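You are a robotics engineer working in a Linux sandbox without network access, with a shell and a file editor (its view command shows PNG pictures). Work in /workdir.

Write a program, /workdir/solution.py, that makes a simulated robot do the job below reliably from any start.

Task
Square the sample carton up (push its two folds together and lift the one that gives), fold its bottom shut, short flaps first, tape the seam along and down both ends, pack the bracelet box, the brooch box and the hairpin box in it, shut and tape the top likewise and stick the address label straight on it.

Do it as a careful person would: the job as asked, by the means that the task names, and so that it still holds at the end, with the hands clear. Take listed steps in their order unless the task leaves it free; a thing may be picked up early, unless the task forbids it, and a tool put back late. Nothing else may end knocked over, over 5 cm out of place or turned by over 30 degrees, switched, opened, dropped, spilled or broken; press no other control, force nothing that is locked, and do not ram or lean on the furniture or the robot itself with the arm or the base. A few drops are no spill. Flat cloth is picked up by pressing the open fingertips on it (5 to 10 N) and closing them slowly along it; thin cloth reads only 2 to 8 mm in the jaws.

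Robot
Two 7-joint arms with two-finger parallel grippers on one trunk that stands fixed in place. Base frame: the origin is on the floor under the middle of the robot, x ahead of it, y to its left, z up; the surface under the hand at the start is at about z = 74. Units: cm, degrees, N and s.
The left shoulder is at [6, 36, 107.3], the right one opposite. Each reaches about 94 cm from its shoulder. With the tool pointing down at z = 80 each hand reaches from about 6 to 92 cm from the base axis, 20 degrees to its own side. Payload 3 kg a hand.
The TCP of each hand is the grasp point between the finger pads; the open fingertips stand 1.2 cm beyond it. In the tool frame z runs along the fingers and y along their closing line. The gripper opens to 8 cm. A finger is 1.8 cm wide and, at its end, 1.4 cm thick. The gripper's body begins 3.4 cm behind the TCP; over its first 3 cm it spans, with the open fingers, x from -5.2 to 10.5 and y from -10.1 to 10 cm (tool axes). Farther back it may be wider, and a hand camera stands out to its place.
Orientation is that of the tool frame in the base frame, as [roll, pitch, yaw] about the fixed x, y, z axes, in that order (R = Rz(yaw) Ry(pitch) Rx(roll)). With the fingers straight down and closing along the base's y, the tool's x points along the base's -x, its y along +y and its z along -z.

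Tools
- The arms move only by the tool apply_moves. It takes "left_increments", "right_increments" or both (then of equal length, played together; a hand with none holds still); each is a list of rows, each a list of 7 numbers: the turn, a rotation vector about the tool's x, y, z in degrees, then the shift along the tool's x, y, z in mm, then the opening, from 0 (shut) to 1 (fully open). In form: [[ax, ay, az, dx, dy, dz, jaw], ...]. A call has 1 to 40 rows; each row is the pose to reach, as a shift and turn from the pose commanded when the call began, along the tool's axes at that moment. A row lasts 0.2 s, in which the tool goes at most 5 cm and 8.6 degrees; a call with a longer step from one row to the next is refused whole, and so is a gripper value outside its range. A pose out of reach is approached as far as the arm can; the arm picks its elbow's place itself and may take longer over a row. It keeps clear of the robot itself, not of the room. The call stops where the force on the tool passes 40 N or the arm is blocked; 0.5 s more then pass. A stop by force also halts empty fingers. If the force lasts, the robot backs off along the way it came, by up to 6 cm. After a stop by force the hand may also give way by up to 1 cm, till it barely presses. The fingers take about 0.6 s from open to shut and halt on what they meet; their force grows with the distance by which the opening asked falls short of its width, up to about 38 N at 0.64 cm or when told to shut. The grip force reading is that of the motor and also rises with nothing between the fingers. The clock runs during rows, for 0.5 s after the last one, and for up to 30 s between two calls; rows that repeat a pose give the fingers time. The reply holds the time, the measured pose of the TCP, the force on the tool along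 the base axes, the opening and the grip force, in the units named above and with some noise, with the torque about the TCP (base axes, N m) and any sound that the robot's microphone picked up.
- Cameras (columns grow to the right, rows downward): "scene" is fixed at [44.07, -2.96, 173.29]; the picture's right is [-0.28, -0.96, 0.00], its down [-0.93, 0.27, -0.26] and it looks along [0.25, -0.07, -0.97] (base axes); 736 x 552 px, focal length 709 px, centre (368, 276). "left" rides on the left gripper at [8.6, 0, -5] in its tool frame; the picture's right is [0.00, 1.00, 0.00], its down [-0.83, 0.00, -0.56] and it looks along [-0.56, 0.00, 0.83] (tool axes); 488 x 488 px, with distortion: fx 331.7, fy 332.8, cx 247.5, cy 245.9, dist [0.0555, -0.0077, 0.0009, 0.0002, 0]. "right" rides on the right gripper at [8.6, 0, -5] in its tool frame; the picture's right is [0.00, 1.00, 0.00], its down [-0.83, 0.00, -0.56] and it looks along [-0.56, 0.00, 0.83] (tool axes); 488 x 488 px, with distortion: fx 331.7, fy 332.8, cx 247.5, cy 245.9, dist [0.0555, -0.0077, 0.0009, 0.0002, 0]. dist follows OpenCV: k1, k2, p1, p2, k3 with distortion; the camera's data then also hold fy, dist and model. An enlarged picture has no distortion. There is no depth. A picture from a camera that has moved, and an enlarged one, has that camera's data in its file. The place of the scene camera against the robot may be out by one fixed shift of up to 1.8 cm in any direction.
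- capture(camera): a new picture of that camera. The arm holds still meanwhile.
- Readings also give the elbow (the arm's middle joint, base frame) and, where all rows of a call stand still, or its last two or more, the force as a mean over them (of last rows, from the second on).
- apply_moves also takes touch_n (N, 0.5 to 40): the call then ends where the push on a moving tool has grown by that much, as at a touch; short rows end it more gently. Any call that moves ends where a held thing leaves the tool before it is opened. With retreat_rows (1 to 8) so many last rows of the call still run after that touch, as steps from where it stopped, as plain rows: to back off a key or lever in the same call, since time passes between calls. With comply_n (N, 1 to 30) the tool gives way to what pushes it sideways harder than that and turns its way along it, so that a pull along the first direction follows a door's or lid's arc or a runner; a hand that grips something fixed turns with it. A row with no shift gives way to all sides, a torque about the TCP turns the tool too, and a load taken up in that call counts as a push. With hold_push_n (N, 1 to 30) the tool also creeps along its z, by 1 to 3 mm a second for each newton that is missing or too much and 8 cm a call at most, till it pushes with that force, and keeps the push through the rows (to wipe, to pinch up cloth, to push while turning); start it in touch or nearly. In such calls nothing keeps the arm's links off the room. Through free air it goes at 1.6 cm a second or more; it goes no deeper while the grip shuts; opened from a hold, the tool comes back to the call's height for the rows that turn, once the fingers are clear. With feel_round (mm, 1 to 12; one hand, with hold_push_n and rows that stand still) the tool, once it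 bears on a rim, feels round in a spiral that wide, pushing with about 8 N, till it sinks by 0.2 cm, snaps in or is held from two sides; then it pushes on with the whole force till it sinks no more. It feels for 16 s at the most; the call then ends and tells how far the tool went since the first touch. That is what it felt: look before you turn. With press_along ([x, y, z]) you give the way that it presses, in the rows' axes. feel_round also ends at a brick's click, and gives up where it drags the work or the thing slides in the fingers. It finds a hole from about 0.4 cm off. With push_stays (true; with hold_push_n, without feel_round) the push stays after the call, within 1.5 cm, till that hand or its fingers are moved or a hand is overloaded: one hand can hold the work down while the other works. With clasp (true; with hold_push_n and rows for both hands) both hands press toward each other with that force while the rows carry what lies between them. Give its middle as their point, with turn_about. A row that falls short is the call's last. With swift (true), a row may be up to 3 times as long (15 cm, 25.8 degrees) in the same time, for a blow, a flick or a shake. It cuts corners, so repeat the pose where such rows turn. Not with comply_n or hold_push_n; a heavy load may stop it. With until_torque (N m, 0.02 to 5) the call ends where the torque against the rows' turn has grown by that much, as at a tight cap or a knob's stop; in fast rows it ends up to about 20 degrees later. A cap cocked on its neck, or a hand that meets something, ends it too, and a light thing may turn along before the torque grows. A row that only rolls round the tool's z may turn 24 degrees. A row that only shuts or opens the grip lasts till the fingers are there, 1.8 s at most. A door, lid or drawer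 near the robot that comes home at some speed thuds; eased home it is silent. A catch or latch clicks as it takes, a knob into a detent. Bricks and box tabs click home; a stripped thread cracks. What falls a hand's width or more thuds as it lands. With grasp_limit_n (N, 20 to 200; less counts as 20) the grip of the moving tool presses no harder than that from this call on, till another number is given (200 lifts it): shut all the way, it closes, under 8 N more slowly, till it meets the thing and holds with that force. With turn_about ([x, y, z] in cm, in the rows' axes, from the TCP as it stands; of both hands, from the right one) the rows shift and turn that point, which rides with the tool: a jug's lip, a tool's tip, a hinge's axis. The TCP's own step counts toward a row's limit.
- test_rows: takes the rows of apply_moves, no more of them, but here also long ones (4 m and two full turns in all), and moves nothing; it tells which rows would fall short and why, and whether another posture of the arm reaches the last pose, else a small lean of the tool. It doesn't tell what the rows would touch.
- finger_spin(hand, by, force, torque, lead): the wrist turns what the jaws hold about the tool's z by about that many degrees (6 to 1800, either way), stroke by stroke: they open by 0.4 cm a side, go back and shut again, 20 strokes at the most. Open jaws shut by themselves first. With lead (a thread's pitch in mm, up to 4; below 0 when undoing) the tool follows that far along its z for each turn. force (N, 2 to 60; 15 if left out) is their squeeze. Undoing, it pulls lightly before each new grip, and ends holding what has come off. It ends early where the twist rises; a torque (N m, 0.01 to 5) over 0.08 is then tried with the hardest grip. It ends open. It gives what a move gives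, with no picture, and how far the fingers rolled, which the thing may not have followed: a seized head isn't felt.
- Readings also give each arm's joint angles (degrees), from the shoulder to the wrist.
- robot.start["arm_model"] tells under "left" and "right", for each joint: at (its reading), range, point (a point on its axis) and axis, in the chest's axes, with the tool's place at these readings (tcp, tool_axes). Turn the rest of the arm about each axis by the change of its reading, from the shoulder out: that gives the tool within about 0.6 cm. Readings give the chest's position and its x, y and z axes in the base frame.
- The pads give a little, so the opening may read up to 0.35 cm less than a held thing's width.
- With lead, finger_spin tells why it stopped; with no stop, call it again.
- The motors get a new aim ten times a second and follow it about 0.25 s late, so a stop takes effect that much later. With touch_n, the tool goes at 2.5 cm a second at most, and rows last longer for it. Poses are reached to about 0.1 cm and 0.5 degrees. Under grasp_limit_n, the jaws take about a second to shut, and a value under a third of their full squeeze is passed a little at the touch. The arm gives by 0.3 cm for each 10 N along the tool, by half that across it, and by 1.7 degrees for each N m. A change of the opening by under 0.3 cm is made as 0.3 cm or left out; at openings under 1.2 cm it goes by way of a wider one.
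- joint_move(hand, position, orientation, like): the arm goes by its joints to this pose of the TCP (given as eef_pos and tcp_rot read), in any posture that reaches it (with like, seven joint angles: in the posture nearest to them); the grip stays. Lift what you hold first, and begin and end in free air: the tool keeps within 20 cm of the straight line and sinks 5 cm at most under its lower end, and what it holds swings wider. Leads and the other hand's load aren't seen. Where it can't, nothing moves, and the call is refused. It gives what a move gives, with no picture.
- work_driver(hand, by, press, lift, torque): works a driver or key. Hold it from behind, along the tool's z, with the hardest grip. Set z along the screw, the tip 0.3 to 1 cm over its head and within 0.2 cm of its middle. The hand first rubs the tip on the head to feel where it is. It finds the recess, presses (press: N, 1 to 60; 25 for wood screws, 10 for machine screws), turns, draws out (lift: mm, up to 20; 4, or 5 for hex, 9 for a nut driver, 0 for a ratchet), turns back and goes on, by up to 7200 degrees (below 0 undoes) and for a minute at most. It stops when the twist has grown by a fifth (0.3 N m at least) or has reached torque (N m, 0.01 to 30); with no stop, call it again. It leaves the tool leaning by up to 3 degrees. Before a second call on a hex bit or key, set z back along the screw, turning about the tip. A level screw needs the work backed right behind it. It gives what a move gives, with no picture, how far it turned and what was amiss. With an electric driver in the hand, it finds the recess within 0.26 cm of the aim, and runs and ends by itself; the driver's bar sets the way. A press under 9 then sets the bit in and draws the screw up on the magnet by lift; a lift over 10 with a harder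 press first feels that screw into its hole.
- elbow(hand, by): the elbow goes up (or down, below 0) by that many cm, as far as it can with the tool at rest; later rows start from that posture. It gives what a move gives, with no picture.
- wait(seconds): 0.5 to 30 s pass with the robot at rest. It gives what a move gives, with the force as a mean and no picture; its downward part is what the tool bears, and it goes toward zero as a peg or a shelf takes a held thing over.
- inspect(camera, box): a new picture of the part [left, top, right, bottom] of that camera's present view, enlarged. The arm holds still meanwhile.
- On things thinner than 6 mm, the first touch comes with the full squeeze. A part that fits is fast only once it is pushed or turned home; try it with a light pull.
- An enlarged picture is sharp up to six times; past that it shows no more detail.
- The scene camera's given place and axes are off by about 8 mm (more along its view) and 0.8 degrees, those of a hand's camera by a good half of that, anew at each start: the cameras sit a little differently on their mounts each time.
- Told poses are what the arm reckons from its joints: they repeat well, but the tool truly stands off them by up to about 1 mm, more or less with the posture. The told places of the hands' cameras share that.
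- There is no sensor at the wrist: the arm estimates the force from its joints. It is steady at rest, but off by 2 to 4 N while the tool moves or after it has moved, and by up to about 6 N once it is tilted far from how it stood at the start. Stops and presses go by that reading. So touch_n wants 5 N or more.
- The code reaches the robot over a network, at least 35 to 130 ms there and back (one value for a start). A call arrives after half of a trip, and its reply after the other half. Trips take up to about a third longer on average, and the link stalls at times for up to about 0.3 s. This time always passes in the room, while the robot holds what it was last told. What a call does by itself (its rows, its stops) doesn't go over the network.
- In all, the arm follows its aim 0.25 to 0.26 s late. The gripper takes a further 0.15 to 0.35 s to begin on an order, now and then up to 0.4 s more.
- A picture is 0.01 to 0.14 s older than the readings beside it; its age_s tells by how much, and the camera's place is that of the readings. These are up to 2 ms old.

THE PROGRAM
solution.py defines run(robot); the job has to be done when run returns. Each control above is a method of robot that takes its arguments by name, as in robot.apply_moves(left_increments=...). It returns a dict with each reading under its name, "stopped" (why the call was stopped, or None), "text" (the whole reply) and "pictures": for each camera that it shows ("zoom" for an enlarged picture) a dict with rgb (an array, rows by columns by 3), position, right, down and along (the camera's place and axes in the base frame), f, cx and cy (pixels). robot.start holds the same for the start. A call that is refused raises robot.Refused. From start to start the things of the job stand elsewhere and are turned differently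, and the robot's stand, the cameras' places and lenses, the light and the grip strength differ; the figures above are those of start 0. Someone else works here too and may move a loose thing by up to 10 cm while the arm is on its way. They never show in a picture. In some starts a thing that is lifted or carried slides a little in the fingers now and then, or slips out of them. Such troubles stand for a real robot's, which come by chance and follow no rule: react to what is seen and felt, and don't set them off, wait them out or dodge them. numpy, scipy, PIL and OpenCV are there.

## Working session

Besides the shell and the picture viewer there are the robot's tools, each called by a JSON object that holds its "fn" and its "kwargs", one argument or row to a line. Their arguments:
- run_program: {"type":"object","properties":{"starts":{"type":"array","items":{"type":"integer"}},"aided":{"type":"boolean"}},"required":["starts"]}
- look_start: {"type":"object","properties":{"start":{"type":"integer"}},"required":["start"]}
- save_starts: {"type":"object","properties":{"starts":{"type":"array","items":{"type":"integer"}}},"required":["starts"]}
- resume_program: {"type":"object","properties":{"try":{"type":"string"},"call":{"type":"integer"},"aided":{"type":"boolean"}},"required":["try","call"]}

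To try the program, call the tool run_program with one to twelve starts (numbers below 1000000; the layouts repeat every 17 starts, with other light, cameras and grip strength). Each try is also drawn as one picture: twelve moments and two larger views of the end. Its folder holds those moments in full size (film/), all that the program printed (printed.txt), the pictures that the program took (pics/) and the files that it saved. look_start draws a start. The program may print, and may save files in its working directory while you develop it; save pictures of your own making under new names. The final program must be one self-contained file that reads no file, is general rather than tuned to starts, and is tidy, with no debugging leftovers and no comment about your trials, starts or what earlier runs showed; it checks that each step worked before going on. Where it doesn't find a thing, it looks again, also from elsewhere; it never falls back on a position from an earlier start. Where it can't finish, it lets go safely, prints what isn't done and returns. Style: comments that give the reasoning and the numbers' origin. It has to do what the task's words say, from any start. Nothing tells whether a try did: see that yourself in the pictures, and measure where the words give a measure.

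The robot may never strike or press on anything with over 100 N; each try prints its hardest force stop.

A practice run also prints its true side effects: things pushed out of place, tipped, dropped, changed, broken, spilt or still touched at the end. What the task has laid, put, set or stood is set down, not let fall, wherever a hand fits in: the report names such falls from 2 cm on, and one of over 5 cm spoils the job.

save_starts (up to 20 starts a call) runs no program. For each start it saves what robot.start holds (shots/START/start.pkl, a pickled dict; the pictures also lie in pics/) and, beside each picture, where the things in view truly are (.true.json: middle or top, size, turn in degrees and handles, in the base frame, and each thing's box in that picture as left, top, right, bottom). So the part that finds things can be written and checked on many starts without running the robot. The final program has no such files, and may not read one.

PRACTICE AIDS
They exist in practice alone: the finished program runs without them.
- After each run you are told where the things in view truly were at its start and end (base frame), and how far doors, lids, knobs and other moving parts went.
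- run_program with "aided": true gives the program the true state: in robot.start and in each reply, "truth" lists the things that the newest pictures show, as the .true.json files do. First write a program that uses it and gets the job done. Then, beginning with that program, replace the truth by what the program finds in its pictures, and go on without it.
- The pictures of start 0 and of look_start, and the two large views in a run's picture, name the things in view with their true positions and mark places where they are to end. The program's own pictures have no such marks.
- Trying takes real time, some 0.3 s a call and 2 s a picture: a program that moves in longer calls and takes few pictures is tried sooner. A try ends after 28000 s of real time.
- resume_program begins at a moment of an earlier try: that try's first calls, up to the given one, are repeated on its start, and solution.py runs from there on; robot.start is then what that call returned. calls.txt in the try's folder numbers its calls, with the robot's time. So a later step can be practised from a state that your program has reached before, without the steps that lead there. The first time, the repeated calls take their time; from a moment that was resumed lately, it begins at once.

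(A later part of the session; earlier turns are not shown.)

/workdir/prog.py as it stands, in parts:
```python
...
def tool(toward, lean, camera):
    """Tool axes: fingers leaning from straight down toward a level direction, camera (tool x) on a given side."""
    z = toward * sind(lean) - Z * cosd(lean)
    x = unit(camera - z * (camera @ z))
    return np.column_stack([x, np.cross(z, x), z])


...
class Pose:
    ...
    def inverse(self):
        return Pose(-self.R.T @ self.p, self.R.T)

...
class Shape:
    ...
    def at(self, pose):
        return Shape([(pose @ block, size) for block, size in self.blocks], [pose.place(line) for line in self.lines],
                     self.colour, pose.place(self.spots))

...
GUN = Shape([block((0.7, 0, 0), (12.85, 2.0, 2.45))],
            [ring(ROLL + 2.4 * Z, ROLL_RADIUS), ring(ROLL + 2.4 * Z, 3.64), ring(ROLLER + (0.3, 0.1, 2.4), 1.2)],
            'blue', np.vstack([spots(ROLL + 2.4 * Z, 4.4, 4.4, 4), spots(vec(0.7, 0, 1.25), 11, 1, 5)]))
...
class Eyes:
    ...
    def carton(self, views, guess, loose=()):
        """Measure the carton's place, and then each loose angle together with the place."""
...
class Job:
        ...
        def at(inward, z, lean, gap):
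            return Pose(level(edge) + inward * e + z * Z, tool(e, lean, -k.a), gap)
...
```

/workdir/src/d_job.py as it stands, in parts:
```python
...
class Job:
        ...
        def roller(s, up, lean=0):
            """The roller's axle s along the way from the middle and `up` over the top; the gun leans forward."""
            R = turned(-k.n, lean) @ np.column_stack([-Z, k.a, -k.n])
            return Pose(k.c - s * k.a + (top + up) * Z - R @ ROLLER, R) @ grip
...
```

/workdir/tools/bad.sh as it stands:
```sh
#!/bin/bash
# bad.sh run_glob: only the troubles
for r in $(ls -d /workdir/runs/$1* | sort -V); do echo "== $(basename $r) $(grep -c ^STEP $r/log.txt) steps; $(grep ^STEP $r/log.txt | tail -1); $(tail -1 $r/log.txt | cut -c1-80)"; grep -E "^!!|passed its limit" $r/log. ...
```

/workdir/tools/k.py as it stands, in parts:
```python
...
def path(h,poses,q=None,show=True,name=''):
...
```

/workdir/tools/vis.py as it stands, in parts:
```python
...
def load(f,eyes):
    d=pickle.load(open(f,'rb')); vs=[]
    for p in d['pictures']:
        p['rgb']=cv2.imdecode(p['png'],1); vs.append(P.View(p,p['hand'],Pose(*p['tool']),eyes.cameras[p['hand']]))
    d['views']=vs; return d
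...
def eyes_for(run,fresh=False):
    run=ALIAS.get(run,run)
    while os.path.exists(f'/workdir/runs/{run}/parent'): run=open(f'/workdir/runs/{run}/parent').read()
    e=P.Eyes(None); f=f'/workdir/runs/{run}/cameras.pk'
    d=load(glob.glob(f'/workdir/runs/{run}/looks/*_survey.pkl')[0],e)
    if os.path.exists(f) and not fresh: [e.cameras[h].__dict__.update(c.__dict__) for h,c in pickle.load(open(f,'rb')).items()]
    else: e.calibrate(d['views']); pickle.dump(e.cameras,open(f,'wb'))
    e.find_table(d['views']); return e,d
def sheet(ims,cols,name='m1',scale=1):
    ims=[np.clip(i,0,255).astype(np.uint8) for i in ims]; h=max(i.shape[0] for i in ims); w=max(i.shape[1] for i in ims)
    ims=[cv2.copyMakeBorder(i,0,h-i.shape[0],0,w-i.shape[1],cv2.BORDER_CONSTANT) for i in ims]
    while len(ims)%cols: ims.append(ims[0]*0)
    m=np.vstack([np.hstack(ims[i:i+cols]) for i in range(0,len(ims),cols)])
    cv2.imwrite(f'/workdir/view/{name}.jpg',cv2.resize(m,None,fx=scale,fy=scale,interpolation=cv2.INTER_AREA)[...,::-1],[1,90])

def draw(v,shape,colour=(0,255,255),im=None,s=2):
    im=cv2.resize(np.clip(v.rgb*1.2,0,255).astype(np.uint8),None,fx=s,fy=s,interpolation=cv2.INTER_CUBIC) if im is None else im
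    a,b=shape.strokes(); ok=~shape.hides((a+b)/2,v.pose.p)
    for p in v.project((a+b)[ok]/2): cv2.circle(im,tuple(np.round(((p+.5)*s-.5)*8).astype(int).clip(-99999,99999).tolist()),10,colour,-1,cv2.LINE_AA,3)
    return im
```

{"fn": "run_program", "kwargs": {
  "starts": [35,36,39,40,44,46],
  "aided": true
}}

```text
start 35: the program ran to its end; ended at 980 s after 444 calls; force stops 2, the hardest at 40 N; side effects: sample carton is still touched; picture: runs/076_start35/film.png
truly, at the start (base frame, cm): bracelet box middle [63.6, -7.4, 75.6], turned 43.0 degrees; sample carton inside top [56.8, -27.4, 81.8], turned -172.0 degrees; brooch box middle [49.9, 20.5, 75.8], turned -126.0 degrees; hairpin box middle [48.9, 7.1, 75.5], turned 39.0 degrees; address label middle [79.3, 2.9, 81.5], turned -65.0 degrees; sample carton back top flap middle [43.7, -42.1, 75.1], turned to 0.0 degrees (shut 90.0, open 0.0); sample carton front top flap middle [58.5, -40.1, 74.2], turned to 0.0 degrees (shut 90.0, open 0.0); sample carton left top flap middle [61.9, -39.3, 74.8], turned to 0.0 degrees (shut 90.0, open 0.0); sample carton back wall middle [42.5, -33.6, 75.1], turned to 178.0 degrees (shut 90.0, open 0.0); sample carton left wall middle [60.8, -31.1, 74.8], turned to 2.0 degrees (shut 90.0, open 0.0); sample carton back bottom flap middle [41.3, -25.0, 75.1], turned to 0.0 degrees (shut 90.0, open 0.0); sample carton front bottom flap middle [56.2, -23.0, 74.2], turned to 0.0 degrees (shut 90.0, open 0.0); sample carton left bottom flap middle [59.7, -22.9, 74.8], turned to 0.0 degrees (shut 90.0, open 0.0); sample carton right bottom flap middle [37.9, -25.9, 74.4], turned to -0.0 degrees (shut 90.0, open 0.0); blue tape gun middle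 [63.8, -63.4, 76.9], turned -9.0 degrees; label feeder middle [81.7, 3.9, 77.7], turned -65.0 degrees
truly, at the end (base frame, cm): sample carton middle [61.3, -10.2, 79.0], turned -58.0 degrees; address label middle [79.3, 2.9, 81.5], turned -65.0 degrees; label feeder middle [81.7, 3.9, 77.7], turned -65.0 degrees; sample carton front top flap middle [58.1, -12.2, 83.8], turned to 90.4 degrees (shut 90.0, open 0.0); sample carton left top flap middle [51.2, -8.2, 83.2], turned to 93.7 degrees (shut 90.0, open 0.0); sample carton left wall middle [49.0, -5.1, 79.0], turned to 87.4 degrees (shut 90.0, open 0.0); sample carton right top flap middle [58.9, -20.9, 83.0], turned to 96.4 degrees (shut 90.0, open 0.0); sample carton back top flap middle [52.0, -16.9, 83.8], turned to 90.4 degrees (shut 90.0, open 0.0); sample carton right wall middle [61.0, -24.0, 79.0], turned to 87.4 degrees (shut 90.0, open 0.0); sample carton back wall middle [48.7, -18.9, 79.0], turned to 92.6 degrees (shut 90.0, open 0.0); leaflet middle [90.6, -30.2, 87.3], turned -78.0 degrees; blue tape gun middle [63.8, -63.2, 76.9], turned -8.0 degrees
truly, parts that move: sample carton back top flap turns from 90 (shut) to 0 (open) degrees: 0 at the start, -144.6 to 90.5 on the way, 90.4 at the end; sample carton front top flap turns from 90 (shut) to 0 (open) degrees: 0 at the start, -141.9 to 90.4 on the way, 90.4 at the end; sample carton left top flap turns from 90 (shut) to 0 (open) degrees: 0 at the start, -1 to 153.9 on the way, 93.7 at the end; sample carton back wall turns from 90 (shut) to 0 (open) degrees: 178 at the start, 73.2 to 178 on the way, 92.6 at the end; sample carton left wall turns from 90 (shut) to 0 (open) degrees: 2 at the start, 2 to 106.8 on the way, 87.4 at the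 end; sample carton back bottom flap turns from 90 (shut) to 0 (open) degrees: 0 at the start, -7.1 to 90.7 on the way, 90.1 at the end; sample carton front bottom flap turns from 90 (shut) to 0 (open) degrees: 0 at the start, -0.4 to 90.6 on the way, 90.1 at the end; sample carton left bottom flap turns from 90 (shut) to 0 (open) degrees: 0 at the start, 0 to 143.2 on the way, 89.8 at the end
Setback: stopped in row 5 (left hand): the held thing left the tool; the commanded pose is now the measured one
Setback: stopped in row 3 (left hand): the force on the tool passed its limit at 40 N (the readings are from after the stop); the commanded pose is now the measured one
Setback: stopped in row 3 (left hand): the force on the tool passed its limit at 40 N (the readings are from after the stop); the commanded pose is now the measured one

start 36: the program ran to its end; ended at 454 s after 205 calls; force stops 0; side effects: none; picture: runs/076_start36/film.png
truly, at the start (base frame, cm): bracelet box middle [69.7, -5.2, 75.6], turned 139.0 degrees; sample carton inside top [70.3, -24.6, 81.8], turned -175.0 degrees; brooch box middle [55.0, -9.6, 75.8], turned 152.0 degrees; hairpin box middle [65.8, 8.3, 75.5], turned 34.0 degrees; address label middle [84.4, -2.1, 81.5], turned -84.0 degrees; sample carton right wall middle [52.2, -30.4, 74.4], turned to 2.0 degrees (shut 90.0, open 0.0); sample carton right top flap middle [53.0, -38.6, 74.4], turned to -0.0 degrees (shut 90.0, open 0.0); sample carton back wall middle [55.8, -30.1, 75.1], turned to 178.0 degrees (shut 90.0, open 0.0); sample carton back top flap middle [56.5, -38.7, 75.1], turned to 0.0 degrees (shut 90.0, open 0.0); sample carton right bottom flap middle [51.6, -22.2, 74.4], turned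 to -0.0 degrees (shut 90.0, open 0.0); sample carton back bottom flap middle [55.0, -21.5, 75.1], turned to 0.0 degrees (shut 90.0, open 0.0); sample carton front top flap middle [71.4, -37.4, 74.2], turned to 0.0 degrees (shut 90.0, open 0.0); sample carton front bottom flap middle [70.0, -20.2, 74.2], turned to 0.0 degrees (shut 90.0, open 0.0); sample carton left wall middle [74.2, -28.5, 74.8], turned to 2.0 degrees (shut 90.0, open 0.0); sample carton left top flap middle [74.9, -36.7, 74.8], turned to 0.0 degrees (shut 90.0, open 0.0); label feeder middle [87.0, -1.9, 77.7], turned -84.0 degrees
truly, at the end (base frame, cm): sample carton middle [48.2, -17.8, 86.4], turned -57.0 degrees; bracelet box middle [39.9, 21.9, 75.6], turned 90.0 degrees; sample carton inside top [54.7, -13.7, 90.6], turned -57.0 degrees; brooch box middle [53.9, 21.9, 75.8], turned 90.0 degrees; hairpin box middle [65.8, 8.3, 75.5], turned 34.0 degrees; address label middle [84.4, -2.1, 81.5], turned -84.0 degrees; sample carton back bottom flap middle [58.9, -11.8, 93.5], turned to 53.4 degrees (shut 90.0, open 0.0); sample carton left bottom flap middle [50.7, -7.8, 90.3], turned to 98.6 degrees (shut 90.0, open 0.0); sample carton left wall middle [48.9, -4.6, 86.4], turned to 87.4 degrees (shut 90.0, open 0.0); sample carton back wall middle [61.5, -10.1, 86.4], turned to 92.6 degrees (shut 90.0, open 0.0); sample carton front bottom flap middle [50.8, -16.2, 93.5], turned to 53.4 degrees (shut 90.0, open 0.0); sample carton right wall middle [60.9, -23.4, 86.4], turned to 87.4 degrees (shut 90.0, open 0.0); sample carton right bottom flap middle [59.0, -20.2, 90.2], turned to 99.6 degrees (shut 90.0, open 0.0); sample carton left top flap middle [48.8, -4.5, 78.2], turned to -1.0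 degrees (shut 90.0, open 0.0); sample carton back top flap middle [61.5, -10.2, 77.8], turned to 1.1 degrees (shut 90.0, open 0.0); blue tape gun middle [61.8, -72.0, 76.7], turned -165.0 degrees
truly, parts that move: sample carton right wall turns from 90 (shut) to 0 (open) degrees: 2 at the start, 2 to 107.7 on the way, 87.4 at the end; sample carton right top flap turns from 90 (shut) to 0 (open) degrees: -0 at the start, -0 to 0.7 on the way, 0.7 at the end; sample carton back wall turns from 90 (shut) to 0 (open) degrees: 178 at the start, 72.3 to 178 on the way, 92.6 at the end; sample carton back top flap turns from 90 (shut) to 0 (open) degrees: 0 at the start, 0 to 2.5 on the way, 1.1 at the end; sample carton right bottom flap turns from 90 (shut) to 0 (open) degrees: -0 at the start, -0 to 159.1 on the way, 99.6 at the end; sample carton back bottom flap turns from 90 (shut) to 0 (open) degrees: 0 at the start, -6.9 to 90.6 on the way, 53.4 at the end; sample carton front top flap turns from 90 (shut) to 0 (open) degrees: 0 at the start, -0.6 to 2 on the way, 1.1 at the end; sample carton front bottom flap turns from 90 (shut) to 0 (open) degrees: 0 at the start, -0.4 to 90.6 on the way, 53.4 at the end
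Setback: stopped in row 5 (right hand): the held thing left the tool; the commanded pose is now the measured one
Setback: the tape gun is not to be seen
Setback: the tape gun is not to be seen

start 39: the program ran to its end; ended at 677 s after 288 calls; force stops 0; side effects: none; picture: runs/076_start39/film.png
truly, at the start (base frame, cm): sample carton middle [62.5, -17.8, 74.2], turned -71.0 degrees; bracelet box middle [71.6, 7.7, 75.6], turned -147.0 degrees; sample carton inside top [58.5, -19.2, 81.8], turned -71.0 degrees; brooch box middle [57.3, 6.3, 75.8], turned -18.0 degrees; hairpin box middle [60.4, 27.7, 75.5], turned -96.0 degrees; address label middle [82.8, 13.3, 81.5], turned -93.0 degrees; sample carton back bottom flap middle [59.3, -34.8, 75.1], turned to 0.0 degrees (shut 90.0, open 0.0); sample carton front bottom flap middle [54.3, -20.7, 74.2], turned to 0.0 degrees (shut 90.0, open 0.0); sample carton left bottom flap middle [53.5, -17.2, 74.8], turned to 0.0 degrees (shut 90.0, open 0.0); sample carton back wall middle [67.4, -32.0, 75.1], turned to 178.0 degrees (shut 90.0, open 0.0); sample carton left wall middle [61.3, -14.5, 74.8], turned to 2.0 degrees (shut 90.0, open 0.0); sample carton back top flap middle [75.6, -29.1, 75.1], turned to 0.0 degrees (shut 90.0, open 0.0); sample carton front top flap middle [70.6, -15.0, 74.2], turned to 0.0 degrees (shut 90.0, open 0.0); sample carton left top flap middle [69.1, -11.8, 74.8], turned to 0.0 degrees (shut 90.0, open 0.0); blue tape gun middle [65.3, -52.8, 76.9], turned -8.0 degrees; label feeder middle [85.4, 13.2, 77.7], turned -93.0 degrees
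truly, at the end (base frame, cm): sample carton middle [48.2, -16.9, 86.4], turned -56.0 degrees; bracelet box middle [44.1, 28.0, 75.6], turned -90.0 degrees; sample carton inside top [54.5, -12.6, 90.6], turned -56.0 degrees; brooch box middle [74.0, 30.0, 75.8], turned -90.0 degrees; hairpin box middle [60.4, 27.7, 75.5], turned -96.0 degrees; address label middle [82.8, 13.3, 81.5], turned -93.0 degrees; sample carton left bottom flap middle [50.5, -6.8, 90.4], turned to 95.9 degrees (shut 90.0, open 0.0); sample carton right bottom flap middle [59.0, -18.9, 90.4], turned to 96.9 degrees (shut 90.0, open 0.0); sample carton front bottom flap middle [51.3, -14.7, 91.2], turned to 90.5 degrees (shut 90.0, open 0.0); sample carton back bottom flap middle [58.1, -11.0, 91.2], turned to 90.5 degrees (shut 90.0, open 0.0); sample carton right wall middle [61.0, -22.1, 86.4], turned to 87.4 degrees (shut 90.0, open 0.0); sample carton left wall middle [48.5, -3.6, 86.4], turned to 87.4 degrees (shut 90.0, open 0.0); sample carton back wall middle [61.3, -8.8, 86.4], turned to 92.6 degrees (shut 90.0, open 0.0); sample carton right top flap middle [60.9, -22.1, 78.2], turned to 0.3 degrees (shut 90.0, open 0.0); sample carton left top flap middle [48.5, -3.5, 78.2], turned to -1.1 degrees (shut 90.0, open 0.0); sample carton front top flap middle [48.2, -16.8, 77.8], turned to 0.1 degrees (shut 90.0, open 0.0)
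truly, parts that move: sample carton back bottom flap turns from 90 (shut) to 0 (open) degrees: 0 at the start, -6.9 to 90.6 on the way, 90.5 at the end; sample carton front bottom flap turns from 90 (shut) to 0 (open) degrees: 0 at the start, -0.4 to 90.6 on the way, 90.5 at the end; sample carton left bottom flap turns from 90 (shut) to 0 (open) degrees: 0 at the start, 0 to 147.3 on the way, 95.9 at the end; sample carton back wall turns from 90 (shut) to 0 (open) degrees: 178 at the start, 72.6 to 178 on the way, 92.6 at the end; sample carton left wall turns from 90 (shut) to 0 (open) degrees: 2 at the start, 2 to 107.4 on the way, 87.4 at the end; sample carton back top flap turns from 90 (shut) to 0 (open) degrees: 0 at the start, -0.1 to 2.7 on the way, 1.8 at the end; sample carton front top flap turns from 90 (shut) to 0 (open) degrees: 0 at the start, -1.1 to 2.1 on the way, 0.1 at the end; sample carton left top flap turns from 90 (shut) to 0 (open) degrees: 0 at the start, -1.1 to 0 on the way, -1.1 at the end
Setback: it found no way there; nothing moved
Setback: stopped in row 7 (right hand): the held thing left the tool; the commanded pose is now the measured one
Setback: there is no tape on the left end

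start 40: the program ran to its end; ended at 628 s after 269 calls; force stops 0; side effects: sample carton back bottom is still touched; sample carton front bottom is still touched; picture: runs/076_start40/film.png
truly, at the start (base frame, cm): sample carton middle [71.0, -31.8, 74.2], turned -111.0 degrees; bracelet box middle [60.3, -10.1, 75.6], turned -139.0 degrees; sample carton inside top [67.1, -30.3, 81.8], turned -111.0 degrees; brooch box middle [48.7, -9.7, 75.8], turned -76.0 degrees; hairpin box middle [56.6, 13.1, 75.5], turned -44.0 degrees; address label middle [85.1, -2.9, 81.5], turned -95.0 degrees; sample carton back bottom flap middle [57.5, -42.6, 75.1], turned to 0.0 degrees (shut 90.0, open 0.0); sample carton front bottom flap middle [63.0, -28.7, 74.2], turned to 0.0 degrees (shut 90.0, open 0.0); sample carton left bottom flap middle [64.6, -25.5, 74.8], turned to 0.0 degrees (shut 90.0, open 0.0); sample carton back wall middle [65.5, -45.8, 75.1], turned to 178.0 degrees (shut 90.0, open 0.0); sample carton left wall middle [72.3, -28.5, 74.8], turned to 2.0 degrees (shut 90.0, open 0.0); sample carton back top flap middle [73.6, -48.9, 75.1], turned to 0.0 degrees (shut 90.0, open 0.0); sample carton front top flap middle [79.1, -35.0, 74.2], turned to 0.0 degrees (shut 90.0, open 0.0); sample carton left top flap middle [80.0, -31.6, 74.8], turned to 0.0 degrees (shut 90.0, open 0.0)
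truly, at the end (base frame, cm): sample carton middle [47.8, -17.1, 86.4], turned -57.0 degrees; bracelet box middle [78.0, 18.0, 75.6], turned -90.0 degrees; sample carton inside top [54.3, -12.9, 90.6], turned -57.0 degrees; brooch box middle [46.0, 17.9, 75.8], turned 90.0 degrees; hairpin box middle [56.6, 13.1, 75.5], turned -44.0 degrees; address label middle [85.1, -2.9, 81.5], turned -95.0 degrees; sample carton left bottom flap middle [50.3, -7.1, 90.8], turned to 90.0 degrees (shut 90.0, open 0.0); sample carton left wall middle [48.4, -3.8, 86.4], turned to 87.4 degrees (shut 90.0, open 0.0); sample carton front bottom flap middle [51.0, -15.0, 91.2], turned to 90.3 degrees (shut 90.0, open 0.0); sample carton back bottom flap middle [57.9, -11.4, 91.2], turned to 90.3 degrees (shut 90.0, open 0.0); sample carton back wall middle [61.1, -9.3, 86.4], turned to 92.6 degrees (shut 90.0, open 0.0); sample carton left top flap middle [48.4, -3.7, 78.2], turned to -1.0 degrees (shut 90.0, open 0.0); sample carton right bottom flap middle [58.6, -19.3, 90.3], turned to 97.4 degrees (shut 90.0, open 0.0); sample carton back top flap middle [61.0, -9.4, 77.8], turned to 1.1 degrees (shut 90.0, open 0.0); sample carton right wall middle [60.5, -22.6, 86.4], turned to 87.4 degrees (shut 90.0, open 0.0); blue tape gun middle [87.3, -51.4, 76.9], turned 104.0 degrees
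truly, parts that move: sample carton back bottom flap turns from 90 (shut) to 0 (open) degrees: 0 at the start, -7.1 to 90.5 on the way, 90.3 at the end; sample carton front bottom flap turns from 90 (shut) to 0 (open) degrees: 0 at the start, -0.2 to 90.4 on the way, 90.3 at the end; sample carton left bottom flap turns from 90 (shut) to 0 (open) degrees: 0 at the start, 0 to 145.1 on the way, 90 at the end; sample carton back wall turns from 90 (shut) to 0 (open) degrees: 178 at the start, 72.9 to 178 on the way, 92.6 at the end; sample carton left wall turns from 90 (shut) to 0 (open) degrees: 2 at the start, 2 to 107.1 on the way, 87.4 at the end; sample carton back top flap turns from 90 (shut) to 0 (open) degrees: 0 at the start, -0.2 to 3.3 on the way, 1.1 at the end; sample carton front top flap turns from 90 (shut) to 0 (open) degrees: 0 at the start, -1.3 to 2 on the way, 1.1 at the end; sample carton left top flap turns from 90 (shut) to 0 (open) degrees: 0 at the start, -1 to 0 on the way, -1 at the end
Setback: stopped in row 10 (right hand): the held thing left the tool; the commanded pose is now the measured one
Setback: the right hand fell short of its pose
Setback: the right hand fell short of its pose

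start 44: the program ran to its end; ended at 934 s after 398 calls; force stops 0; side effects: none; picture: runs/076_start44/film.png
truly, at the start (base frame, cm): sample carton middle [64.6, -25.4, 74.2], turned -94.0 degrees; bracelet box middle [73.5, -1.5, 75.6], turned -75.0 degrees; sample carton inside top [60.4, -25.1, 81.8], turned -94.0 degrees; brooch box middle [65.2, 13.9, 75.8], turned -99.0 degrees; hairpin box middle [51.2, -7.2, 75.5], turned 92.0 degrees; address label middle [84.9, 8.6, 81.5], turned -89.0 degrees; sample carton front bottom flap middle [56.0, -24.8, 74.2], turned to 0.0 degrees (shut 90.0, open 0.0); sample carton left bottom flap middle [56.6, -21.3, 74.8], turned to 0.0 degrees (shut 90.0, open 0.0); sample carton back bottom flap middle [55.0, -39.7, 75.1], turned to 0.0 degrees (shut 90.0, open 0.0); sample carton left wall middle [64.8, -21.9, 74.8], turned to 2.0 degrees (shut 90.0, open 0.0); sample carton back wall middle [63.6, -40.3, 75.1], turned to 178.0 degrees (shut 90.0, open 0.0); sample carton left top flap middle [73.1, -22.4, 74.8], turned to 0.0 degrees (shut 90.0, open 0.0); sample carton front top flap middle [73.2, -25.9, 74.2], turned to 0.0 degrees (shut 90.0, open 0.0); sample carton back top flap middle [72.2, -40.9, 75.1], turned to 0.0 degrees (shut 90.0, open 0.0); blue tape gun middle [61.2, -59.4, 76.9], turned 14.0 degrees; label feeder middle [87.5, 8.7, 77.7], turned -89.0 degrees
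truly, at the end (base frame, cm): sample carton middle [61.0, -10.6, 79.0], turned -59.0 degrees; address label middle [58.1, -13.0, 84.0], turned -149.0 degrees; sample carton right top flap middle [58.4, -21.3, 82.9], turned to 98.2 degrees (shut 90.0, open 0.0); sample carton back top flap middle [51.5, -17.2, 83.8], turned to 90.4 degrees (shut 90.0, open 0.0); blue tape gun middle [61.4, -59.3, 76.9], turned 14.0 degrees; sample carton right wall middle [60.5, -24.4, 79.0], turned to 87.4 degrees (shut 90.0, open 0.0); sample carton back wall middle [48.3, -19.2, 79.0], turned to 92.6 degrees (shut 90.0, open 0.0); sample carton front top flap middle [57.8, -12.6, 83.8], turned to 90.4 degrees (shut 90.0, open 0.0); sample carton left top flap middle [50.9, -8.5, 83.2], turned to 93.8 degrees (shut 90.0, open 0.0)
truly, parts that move: sample carton front bottom flap turns from 90 (shut) to 0 (open) degrees: 0 at the start, -0.4 to 90.4 on the way, 90 at the end; sample carton left bottom flap turns from 90 (shut) to 0 (open) degrees: 0 at the start, 0 to 144.3 on the way, 89.7 at the end; sample carton back bottom flap turns from 90 (shut) to 0 (open) degrees: 0 at the start, -6.9 to 90.5 on the way, 90 at the end; sample carton left wall turns from 90 (shut) to 0 (open) degrees: 2 at the start, 2 to 107.7 on the way, 87.4 at the end; sample carton back wall turns from 90 (shut) to 0 (open) degrees: 178 at the start, 72.3 to 178 on the way, 92.6 at the end; sample carton left top flap turns from 90 (shut) to 0 (open) degrees: 0 at the start, -1 to 153.1 on the way, 93.8 at the end; sample carton front top flap turns from 90 (shut) to 0 (open) degrees: 0 at the start, -141.5 to 90.4 on the way, 90.4 at the end; sample carton back top flap turns from 90 (shut) to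 0 (open) degrees: 0 at the start, -145.6 to 90.6 on the way, 90.4 at the end

start 46: the program ran to its end; ended at 936 s after 425 calls; force stops 1, the hardest at 46 N; side effects: none; picture: runs/076_start46/film.png
truly, at the start (base frame, cm): sample carton middle [63.1, -24.3, 74.2], turned -62.0 degrees; bracelet box middle [67.3, -3.8, 75.6], turned -69.0 degrees; sample carton inside top [59.4, -26.3, 81.8], turned -62.0 degrees; brooch box middle [59.4, 14.4, 75.8], turned -2.0 degrees; hairpin box middle [71.6, 16.2, 75.5], turned -143.0 degrees; address label middle [88.0, 6.0, 81.5], turned -62.0 degrees; sample carton left bottom flap middle [54.2, -25.1, 74.8], turned to 0.0 degrees (shut 90.0, open 0.0); sample carton front bottom flap middle [55.5, -28.4, 74.2], turned to 0.0 degrees (shut 90.0, open 0.0); sample carton left wall middle [61.4, -21.2, 74.8], turned to 2.0 degrees (shut 90.0, open 0.0); sample carton back bottom flap middle [62.6, -41.6, 75.1], turned to 0.0 degrees (shut 90.0, open 0.0); sample carton back wall middle [70.2, -37.5, 75.1], turned to 178.0 degrees (shut 90.0, open 0.0); sample carton left top flap middle [68.7, -17.3, 74.8], turned to 0.0 degrees (shut 90.0, open 0.0); sample carton front top flap middle [70.7, -20.2, 74.2], turned to 0.0 degrees (shut 90.0, open 0.0); label feeder middle [90.3, 7.2, 77.7], turned -62.0 degrees; sample carton back top flap middle [77.8, -33.4, 75.1], turned to 0.0 degrees (shut 90.0, open 0.0)
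truly, at the end (base frame, cm): sample carton middle [62.4, -10.5, 79.0], turned -60.0 degrees; address label middle [59.1, -12.9, 84.0], turned -151.0 degrees; sample carton right top flap middle [59.5, -21.1, 83.0], turned to 96.2 degrees (shut 90.0, open 0.0); sample carton back top flap middle [52.8, -16.9, 83.8], turned to 90.4 degrees (shut 90.0, open 0.0); sample carton right wall middle [61.5, -24.3, 79.0], turned to 87.4 degrees (shut 90.0, open 0.0); sample carton back wall middle [49.4, -18.8, 79.0], turned to 92.6 degrees (shut 90.0, open 0.0); sample carton front top flap middle [59.1, -12.4, 83.8], turned to 90.4 degrees (shut 90.0, open 0.0)
truly, parts that move: sample carton left bottom flap turns from 90 (shut) to 0 (open) degrees: 0 at the start, 0 to 140.7 on the way, 89.7 at the end; sample carton front bottom flap turns from 90 (shut) to 0 (open) degrees: 0 at the start, -0.5 to 90.7 on the way, 90 at the end; sample carton left wall turns from 90 (shut) to 0 (open) degrees: 2 at the start, 2 to 107.2 on the way, 87.4 at the end; sample carton back bottom flap turns from 90 (shut) to 0 (open) degrees: 0 at the start, -7.4 to 90.7 on the way, 90 at the end; sample carton back wall turns from 90 (shut) to 0 (open) degrees: 178 at the start, 72.8 to 178 on the way, 92.6 at the end; sample carton left top flap turns from 90 (shut) to 0 (open) degrees: 0 at the start, -0.9 to 156.4 on the way, 94.7 at the end; sample carton front top flap turns from 90 (shut) to 0 (open) degrees: 0 at the start, -142.5 to 90.4 on the way, 90.4 at the end; sample carton back top flap turns from 90 (shut) to 0 (open) degrees: 0 at the start, -145.4 to 90.6 on the way, 90.4 at the end
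Setback: stopped in row 6 (right hand): the force on the tool passed its limit at 46 N (the readings are from after the stop); the commanded pose is now the measured one
```

```bash
cd /workdir; bash tools/bad.sh 076 150; for r in 35 36 39 40; do echo; grep -B3 -A2 "left the tool" runs/076_start$r/log.txt | cut -c1-190 | head -7; done
```

```text
== 076_start35 17 steps; STEP 16 stick_label call 438; HALT 443
!! SETBACK #40 stopped in row 5 (left hand): the held thing left the tool; the commanded pose is now the measured one clear_workplace:993 carry_box:10
!! unseen the carton is not to be seen e0.09 c0.17 #59
#419 a L[70.5 -1.2 86.9] F[-0 2 1] w3.6 in row 3 (left hand): the force on the tool passed its limit at 40 N (the readings are from after the 
!! SETBACK #419 stopped in row 3 (left hand): the force on the tool passed its limit at 40 N (the readings are from after the stop); the commanded pos
#443 a L[70.4 -1.2 86.9] F[1 2 0] w3.6 in row 3 (left hand): the force on the tool passed its limit at 40 N (the readings are from after the 
!! SETBACK #443 stopped in row 3 (left hand): the force on the tool passed its limit at 40 N (the readings are from after the stop); the commanded pos
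== 076_start36 7 steps; STEP 6 tape_seam call 141; HALT 205
!! SETBACK #170 stopped in row 5 (right hand): the held thing left the tool; the commanded pose is now the measured one tape_seam:1438 go:220
!! unseen the tape gun is not to be seen e0.22 c0.37 #189
!! SETBACK #189 the tape gun is not to be seen take_stock:883 gun:780
!! unseen the tape gun is not to be seen e0.24 c0.40 #205
!! SETBACK #205 the tape gun is not to be seen take_stock:883 gun:780
== 076_start39 9 steps; STEP 8 tape_seam call 222; HALT 286
!! SETBACK #33 it found no way there; nothing moved clear_workplace:993 carry_box:1071
!! unseen the carton is not to be seen e0.07 c0.22 #57
!! SETBACK #201 stopped in row 7 (right hand): the held thing left the tool; the commanded pose is now the measured one tape_seam:1430 take_gun:1409
!! unseen the carton is not to be seen e0.08 c0.10 #222
!! unseen the carton is not to be seen e0.06 c0.27 #222
!! heldgun [3.47 0.00 0.05] 27.0 true [2.78 0.00 0.10] 18.3 roller err [-0.9 0.0 -2.9]
!! SETBACK #286 there is no tape on the left end tape_seam:1469
== 076_start40 10 steps; STEP 9 tape_seam call 250; HALT 269
!! SETBACK #174 stopped in row 10 (right hand): the held thing left the tool; the commanded pose is now the measured one tape_seam:1443 go:220
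!! unseen the carton is not to be seen e0.11 c0.05 #193
!! unseen the carton is not to be seen e0.06 c0.12 #193
!! SETBACK #230 the right hand fell short of its pose tape_seam:1430 take_gun:1392
!! unseen the carton is not to be seen e0.15 c0.03 #250
!! unseen the carton is not to be seen e0.05 c0.23 #250
!! SETBACK #269 the right hand fell short of its pose tape_seam:1430 take_gun:1392
== 076_start44 15 steps; STEP 14 stick_label call 360; DONE 398 []
== 076_start46 16 steps; STEP 15 stick_label call 386; DONE 424 []
!! heldgun [3.47 0.00 0.05] 27.0 true [3.12 0.00 0.06] 25.5 roller err [-0.4 0.0 -0.5]
#289 a L[48.9 -4.5 83.4] F[-1 1 4] w8.0 R[61.1 -26.0 84.1] F[1 1 3] w8.0 in row 6 (right hand): the force on the tool passed its limit at 46 N (the re
!! SETBACK #289 stopped in row 6 (right hand): the force on the tool passed its limit at 46 N (the readings are from after the stop); the commanded po

#37 a L[63.6 -7.4 80.0] F[0 1 1] w7.4 
#38 a L[63.5 -7.4 76.5] F[-0 0 1] w7.4 
#39 a L[63.5 -7.4 76.5] F[0 0 1] w4.8/18 
#40 a L[63.5 -7.4 81.5] F[-0 1 -0] w4.3 in row 5 (left hand): the held thing left the tool; the commanded pose is now the measured one
!! SETBACK #40 stopped in row 5 (left hand): the held thing left the tool; the commanded pose is now the measured one clear_workplace:993 carry_box:1069
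#41 a L[63.5 -7.4 81.5] F[-0 1 -0] w6.3 
#42 a L[63.5 -7.4 85.5] F[0 1 0] w6.3 

   heldgun [3.47 0.00 0.05] 27.0 true [3.46 0.00 0.03] 27.3 roller err [-0.0 0.0 0.1]
#169 j R[67.7 -34.4 119.1] F[-3 2 -4] w2.2/31 q[-91 64 99 126 -71 19 8] 
#  moved blue tape gun [65.4 -68.8 109.0] y15 (#168) -> [68.8 -35.9 113.2] y9 t90
#170 a R[65.5 -31.1 111.9] F[-3 1 2] w0.0/24 in row 5 (right hand): the held thing left the tool; the commanded pose is now the measured one heard: thud
!! SETBACK #170 stopped in row 5 (right hand): the held thing left the tool; the commanded pose is now the measured one tape_seam:1438 go:220
#171 a L[51.1 -8.6 93.4] F[0 2 6] w5.4 
#172 a L[50.5 -7.2 96.5] F[-1 2 0] w5.4 

#198 a R[59.2 -53.6 77.9] F[0 -1 0] w4.8 
#199 a R[59.1 -53.6 76.9] F[-3 0 2] w4.8 
#200 a R[59.2 -53.6 77.0] F[-0 -0 2] w2.2/22 
#201 a R[59.2 -53.6 86.4] F[1 -2 1] w0.0/17 in row 7 (right hand): the held thing left the tool; the commanded pose is now the measured one
!! SETBACK #201 stopped in row 7 (right hand): the held thing left the tool; the commanded pose is now the measured one tape_seam:1430 take_gun:1409
#202 a L[50.6 -7.4 93.2] F[2 -0 6] w5.4 
#203 a L[49.9 -6.1 96.4] F[2 -0 0] w5.5 

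   heldgun [3.47 0.00 0.05] 27.0 true [3.56 0.00 0.15] 28.3 roller err [0.1 0.0 0.5]
#173 a R[64.5 -28.3 106.0] F[-2 -1 -2] w2.2/31 
#  moved blue tape gun [67.2 -32.3 106.1] y29 (#172) -> [65.9 -30.1 100.5] y-51 t91
#174 a R[62.7 -25.6 106.0] F[-1 -1 2] w0.0/24 in row 10 (right hand): the held thing left the tool; the commanded pose is now the measured one heard: thud
!! SETBACK #174 stopped in row 10 (right hand): the held thing left the tool; the commanded pose is now the measured one tape_seam:1443 go:220
#175 a L[51.1 -8.7 93.4] F[1 1 5] w5.4 
#176 a L[50.5 -7.4 96.5] F[1 0 -0] w5.5 
```

```bash
cd /workdir
grep -n "" runs/076_start39/log.txt | sed -n '/#24[0-9] /,/#28[0-9] /p' | grep -v "^[0-9]*:#  moved" | cut -d: -f2- | cut -c1-125 | head -48; grep -B4 "SETBACK #33" runs/076_start39/log.txt | cut -c1-150
```

```text
#240 j R[59.4 -52.0 104.0] F[-0 -0 -0] w8.0 q[-108 57 100 134 -83 56 -125] 
#241 a R[59.5 -52.0 95.1] F[0 -2 0] w4.8 
#242 a R[59.4 -52.0 88.1] F[1 -2 -0] w4.8 
   gun [56.1 -50.7] -20 err[-0.1 -0.0] -0.1 e0.82 c1.00 
#244 a R[59.4 -51.9 81.5] F[-0 -3 -0] w4.8 
#245 a R[59.5 -51.9 77.8] F[1 -1 0] w4.8 
#246 a R[59.3 -51.9 76.9] F[-1 -1 4] w4.8 
#247 a R[59.3 -51.9 76.9] F[-0 -2 5] w2.2/22 
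#248 a R[59.4 -51.9 88.8] F[-0 -3 -4] w2.2/22 
#249 a R[59.4 -51.9 108.8] F[0 -2 -4] w2.2/22 
   heldgun [3.47 0.00 0.05] 27.0 true [3.40 0.00 0.06] 27.2 roller err [-0.1 0.0 0.1]
#251 j R[67.4 -32.3 119.1] F[0 -4 -7] w2.2/22 q[-89 64 100 126 -72 19 10] 
#252 a R[65.2 -29.0 111.9] F[-0 -5 -6] w2.2/22 
   heldgun [3.47 0.00 0.05] 27.0 true [3.31 0.00 0.07] 27.3 roller err [-0.2 0.0 0.1]
#255 a R[63.5 -26.5 106.0] F[-1 -4 -5] w2.2/22 
#256 a R[61.7 -23.7 106.1] F[3 -9 -6] w2.2/22 
#257 a R[61.3 -23.1 110.6] F[3 -8 -7] w2.3/22  heard: rip
#258 a R[62.2 -24.5 113.0] F[-0 -4 -6] w2.2/22 
#259 a R[62.1 -24.6 112.8] F[2 -7 13] w2.2/22  heard: rip
#260 a R[57.4 -17.6 112.8] F[0 -6 14] w2.2/22  heard: rip, rip
#261 a L[57.3 8.0 103.4] F[1 -0 -1] w3.4 
#262 j L[61.2 -6.2 98.9] F[0 -2 -1] w3.4 q[-0 50 46 72 -1 81 -109] 
#263 a L[58.7 -7.9 93.9] F[-0 -0 -3] w4.8 
#264 a L[58.8 -7.9 92.8] F[-6 4 19] w4.8 
#265 a R[42.2 5.3 107.5] F[-0 -3 0] w2.2/22  heard: rip, rip, rip, rip
#266 a R[39.2 10.0 97.4] F[-2 -5 2] w2.9/22  heard: rip, rip
#267 a R[39.2 10.0 97.4] F[-2 -5 2] w2.9/22 
#268 a R[42.8 4.7 104.0] F[0 -4 2] w3.3/22 
#269 a R[41.4 6.6 104.5] F[0 -5 5] w3.4/22 
#270 a R[40.6 7.8 113.0] F[-1 -4 -4] w2.2/22  heard: snap
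#271 a L[61.2 -6.3 99.8] F[2 -1 -1] w4.8 
#272 a R[56.3 -15.6 123.1] F[-0 -2 -6] w2.2/22 
#273 a L[64.5 10.3 109.8] F[0 -2 -1] w4.8 
!! heldgun [3.47 0.00 0.05] 27.0 true [2.78 0.00 0.10] 18.3 roller err [-0.9 0.0 -2.9]
#275 j R[59.1 -53.5 100.9] F[3 -3 -7] w2.2/22 q[-112 28 90 136 -51 25 -155] 
#276 a R[59.2 -53.6 79.0] F[1 -1 -6] w2.2/22 
#277 a R[59.2 -53.6 77.0] F[-0 -1 -4] w2.2/22 in row 9 (right hand): the force on the tool changed by as much as was asked; t
#278 a R[59.2 -53.7 77.0] F[-0 -1 1] w4.8 
#279 a R[59.5 -53.7 94.8] F[0 -2 -1] w4.8 
   gun [56.5 -53.3] -8 err[-0.2 0.0] -0.2 e0.78 c1.00 
#281 a R[59.6 -53.8 107.1] F[-1 -2 -1] w4.8 
#33 REFUSED joint_move it found no way there; nothing moved
#33 j R[45.0 -45.0 97.0] F[0 -1 -2] w4.9/22 q[-19 -17 7 153 3 43 -15] 
#  moved bracelet box [65.5 4.1 96.2] y-147 (#32) -> [45.0 -45.0 96.1] y90 t15
#34 REFUSED joint_move it found no way there; nothing moved
!! SETBACK #33 it found no way there; nothing moved clear_workplace:993 carry_box:1071
```

```bash
cd /workdir && grep -v "^#" runs/076_start46/log.txt | grep -E "packed|heldgun|stuck|SETB" | cut -c1-110; grep -B3 -A3 "^#419" runs/076_start35/log.txt | cut -c1-150; cat > exp.py <<'EOF'
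import sys,copy; sys.path.insert(0,'/workdir/tools')
from vis import *
ims=[]
e,_=eyes_for('076_start36'); d=load('runs/076_start36/looks/0189_stock.pkl',e); ims+=[d['views'][i].rgb for i in (1,3)]
e,_=eyes_for('076_start39')
for f in sorted(glob.glob('runs/076_start39/looks/*heldgun.pkl')):
    d=load(f,e)
    if len(d['views'])>1: ims+=[draw(v,GUN.at(d['views'][1].tool@d['true'].inverse()),s=1) for v in d['views']]
e,_=eyes_for('076_start46'); ims+=[load(f,e)['views'][0].rgb for f in sorted(glob.glob('runs/076_start46/looks/*packed.pkl'))[1:]]
sheet(ims,3,scale=.95)
EOF
python3 exp.py
```

```text
   heldgun [3.47 0.00 0.05] 27.0 true [3.34 0.00 0.11] 27.0 roller err [-0.1 0.0 0.1]
   heldgun [3.47 0.00 0.05] 27.0 true [3.34 0.00 0.14] 27.5 roller err [-0.1 0.0 0.3]
!! heldgun [3.47 0.00 0.05] 27.0 true [3.12 0.00 0.06] 25.5 roller err [-0.4 0.0 -0.5]
   packed brooch 0.4 -2.4 77.3 12 16
   packed hairpin -0.3 3.0 77.5 10 1
   packed bracelet 0.0 0.0 80.5 -90 3
!! SETBACK #289 stopped in row 6 (right hand): the force on the tool passed its limit at 46 N (the readings ar
   heldgun [3.47 0.00 0.05] 27.0 true [3.37 0.00 0.13] 27.6 roller err [-0.1 0.0 0.3]
   heldgun [3.47 0.00 0.05] 27.0 true [3.32 0.00 0.10] 26.9 roller err [-0.1 0.0 0.0]
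   heldgun [3.47 0.00 0.05] 27.0 true [3.19 0.00 0.13] 26.2 roller err [-0.3 0.0 -0.2]
   stuck [-0.4 -0.1] -0.1 err[-0.1 -0.0] 0.3 e0.77 c0.87 
#416 j L[69.2 -1.6 102.0] F[0 0 -0] w8.0 q[-2 40 53 94 -89 71 18] 
#417 a L[69.2 -1.8 91.5] F[0 1 -2] w3.6 
   label [79.4 2.9] 25 err[0.1 0.0] 0.0 e0.75 c0.91 
#419 a L[70.5 -1.2 86.9] F[-0 2 1] w3.6 in row 3 (left hand): the force on the tool passed its limit at 40 N (the readings are from after the 
!! SETBACK #419 stopped in row 3 (left hand): the force on the tool passed its limit at 40 N (the readings are from after the stop); the commanded pos
#420 a L[70.4 -1.2 86.9] F[-0 1 -1] w5.6 
#421 a L[67.7 -2.6 89.4] F[1 2 -1] w5.6 
```

View /workdir/view/m1.jpg

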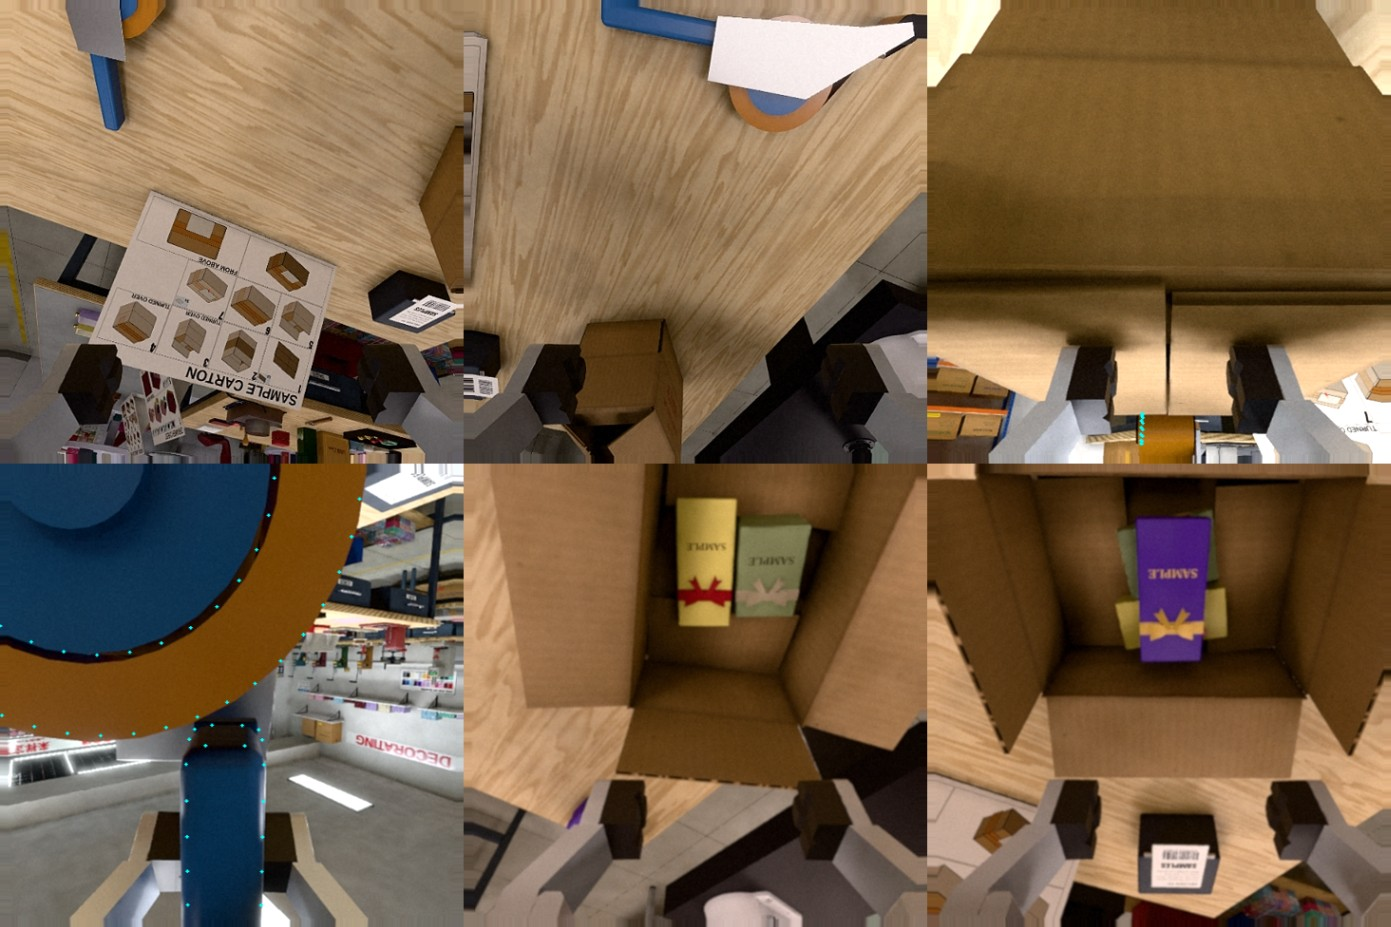

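```bash
cd /workdir
for r in 44 46; do grep -B1 -A4 -E "R\[(39|40|41)\.[0-9] [0-9]+\.[0-9] 9[0-9]\.[0-9]\].*rip" runs/076_start$r/log.txt | grep -v moved | cut -c1-100 | head -6; done
python3 - <<'EOF'
import sys; sys.path.insert(0,'/workdir/tools')
from vis import *
ims=[]
for r,n in (('076_start39',-1),('076_start44',None)):
    e,_=eyes_for(r); fs=[f for f in sorted(glob.glob(f'runs/{r}/looks/*carton.pkl')) if load(f,e)['step']=='tape_seam' and len(load(f,e)['views'])==2]
    ims+=[v.rgb for v in load(fs[0],e)['views']]
sheet(ims,4,scale=.7)
EOF
```

```text
#177 a R[40.3 8.4 97.2] F[-3 7 -2] w2.3/34  heard: rip, rip, rip
#178 a R[40.3 8.4 97.2] F[-2 7 -2] w2.3/34 
#179 a R[43.9 2.8 104.0] F[0 2 -0] w2.3/34  heard: snap
#176 a R[40.2 8.7 97.3] F[-4 0 -1] w2.4/24  heard: rip, rip, rip, rip
#177 a R[40.2 8.7 97.3] F[-4 0 -1] w2.4/24 
#178 a R[43.7 3.1 104.0] F[-2 -2 -4] w2.4/24 
```

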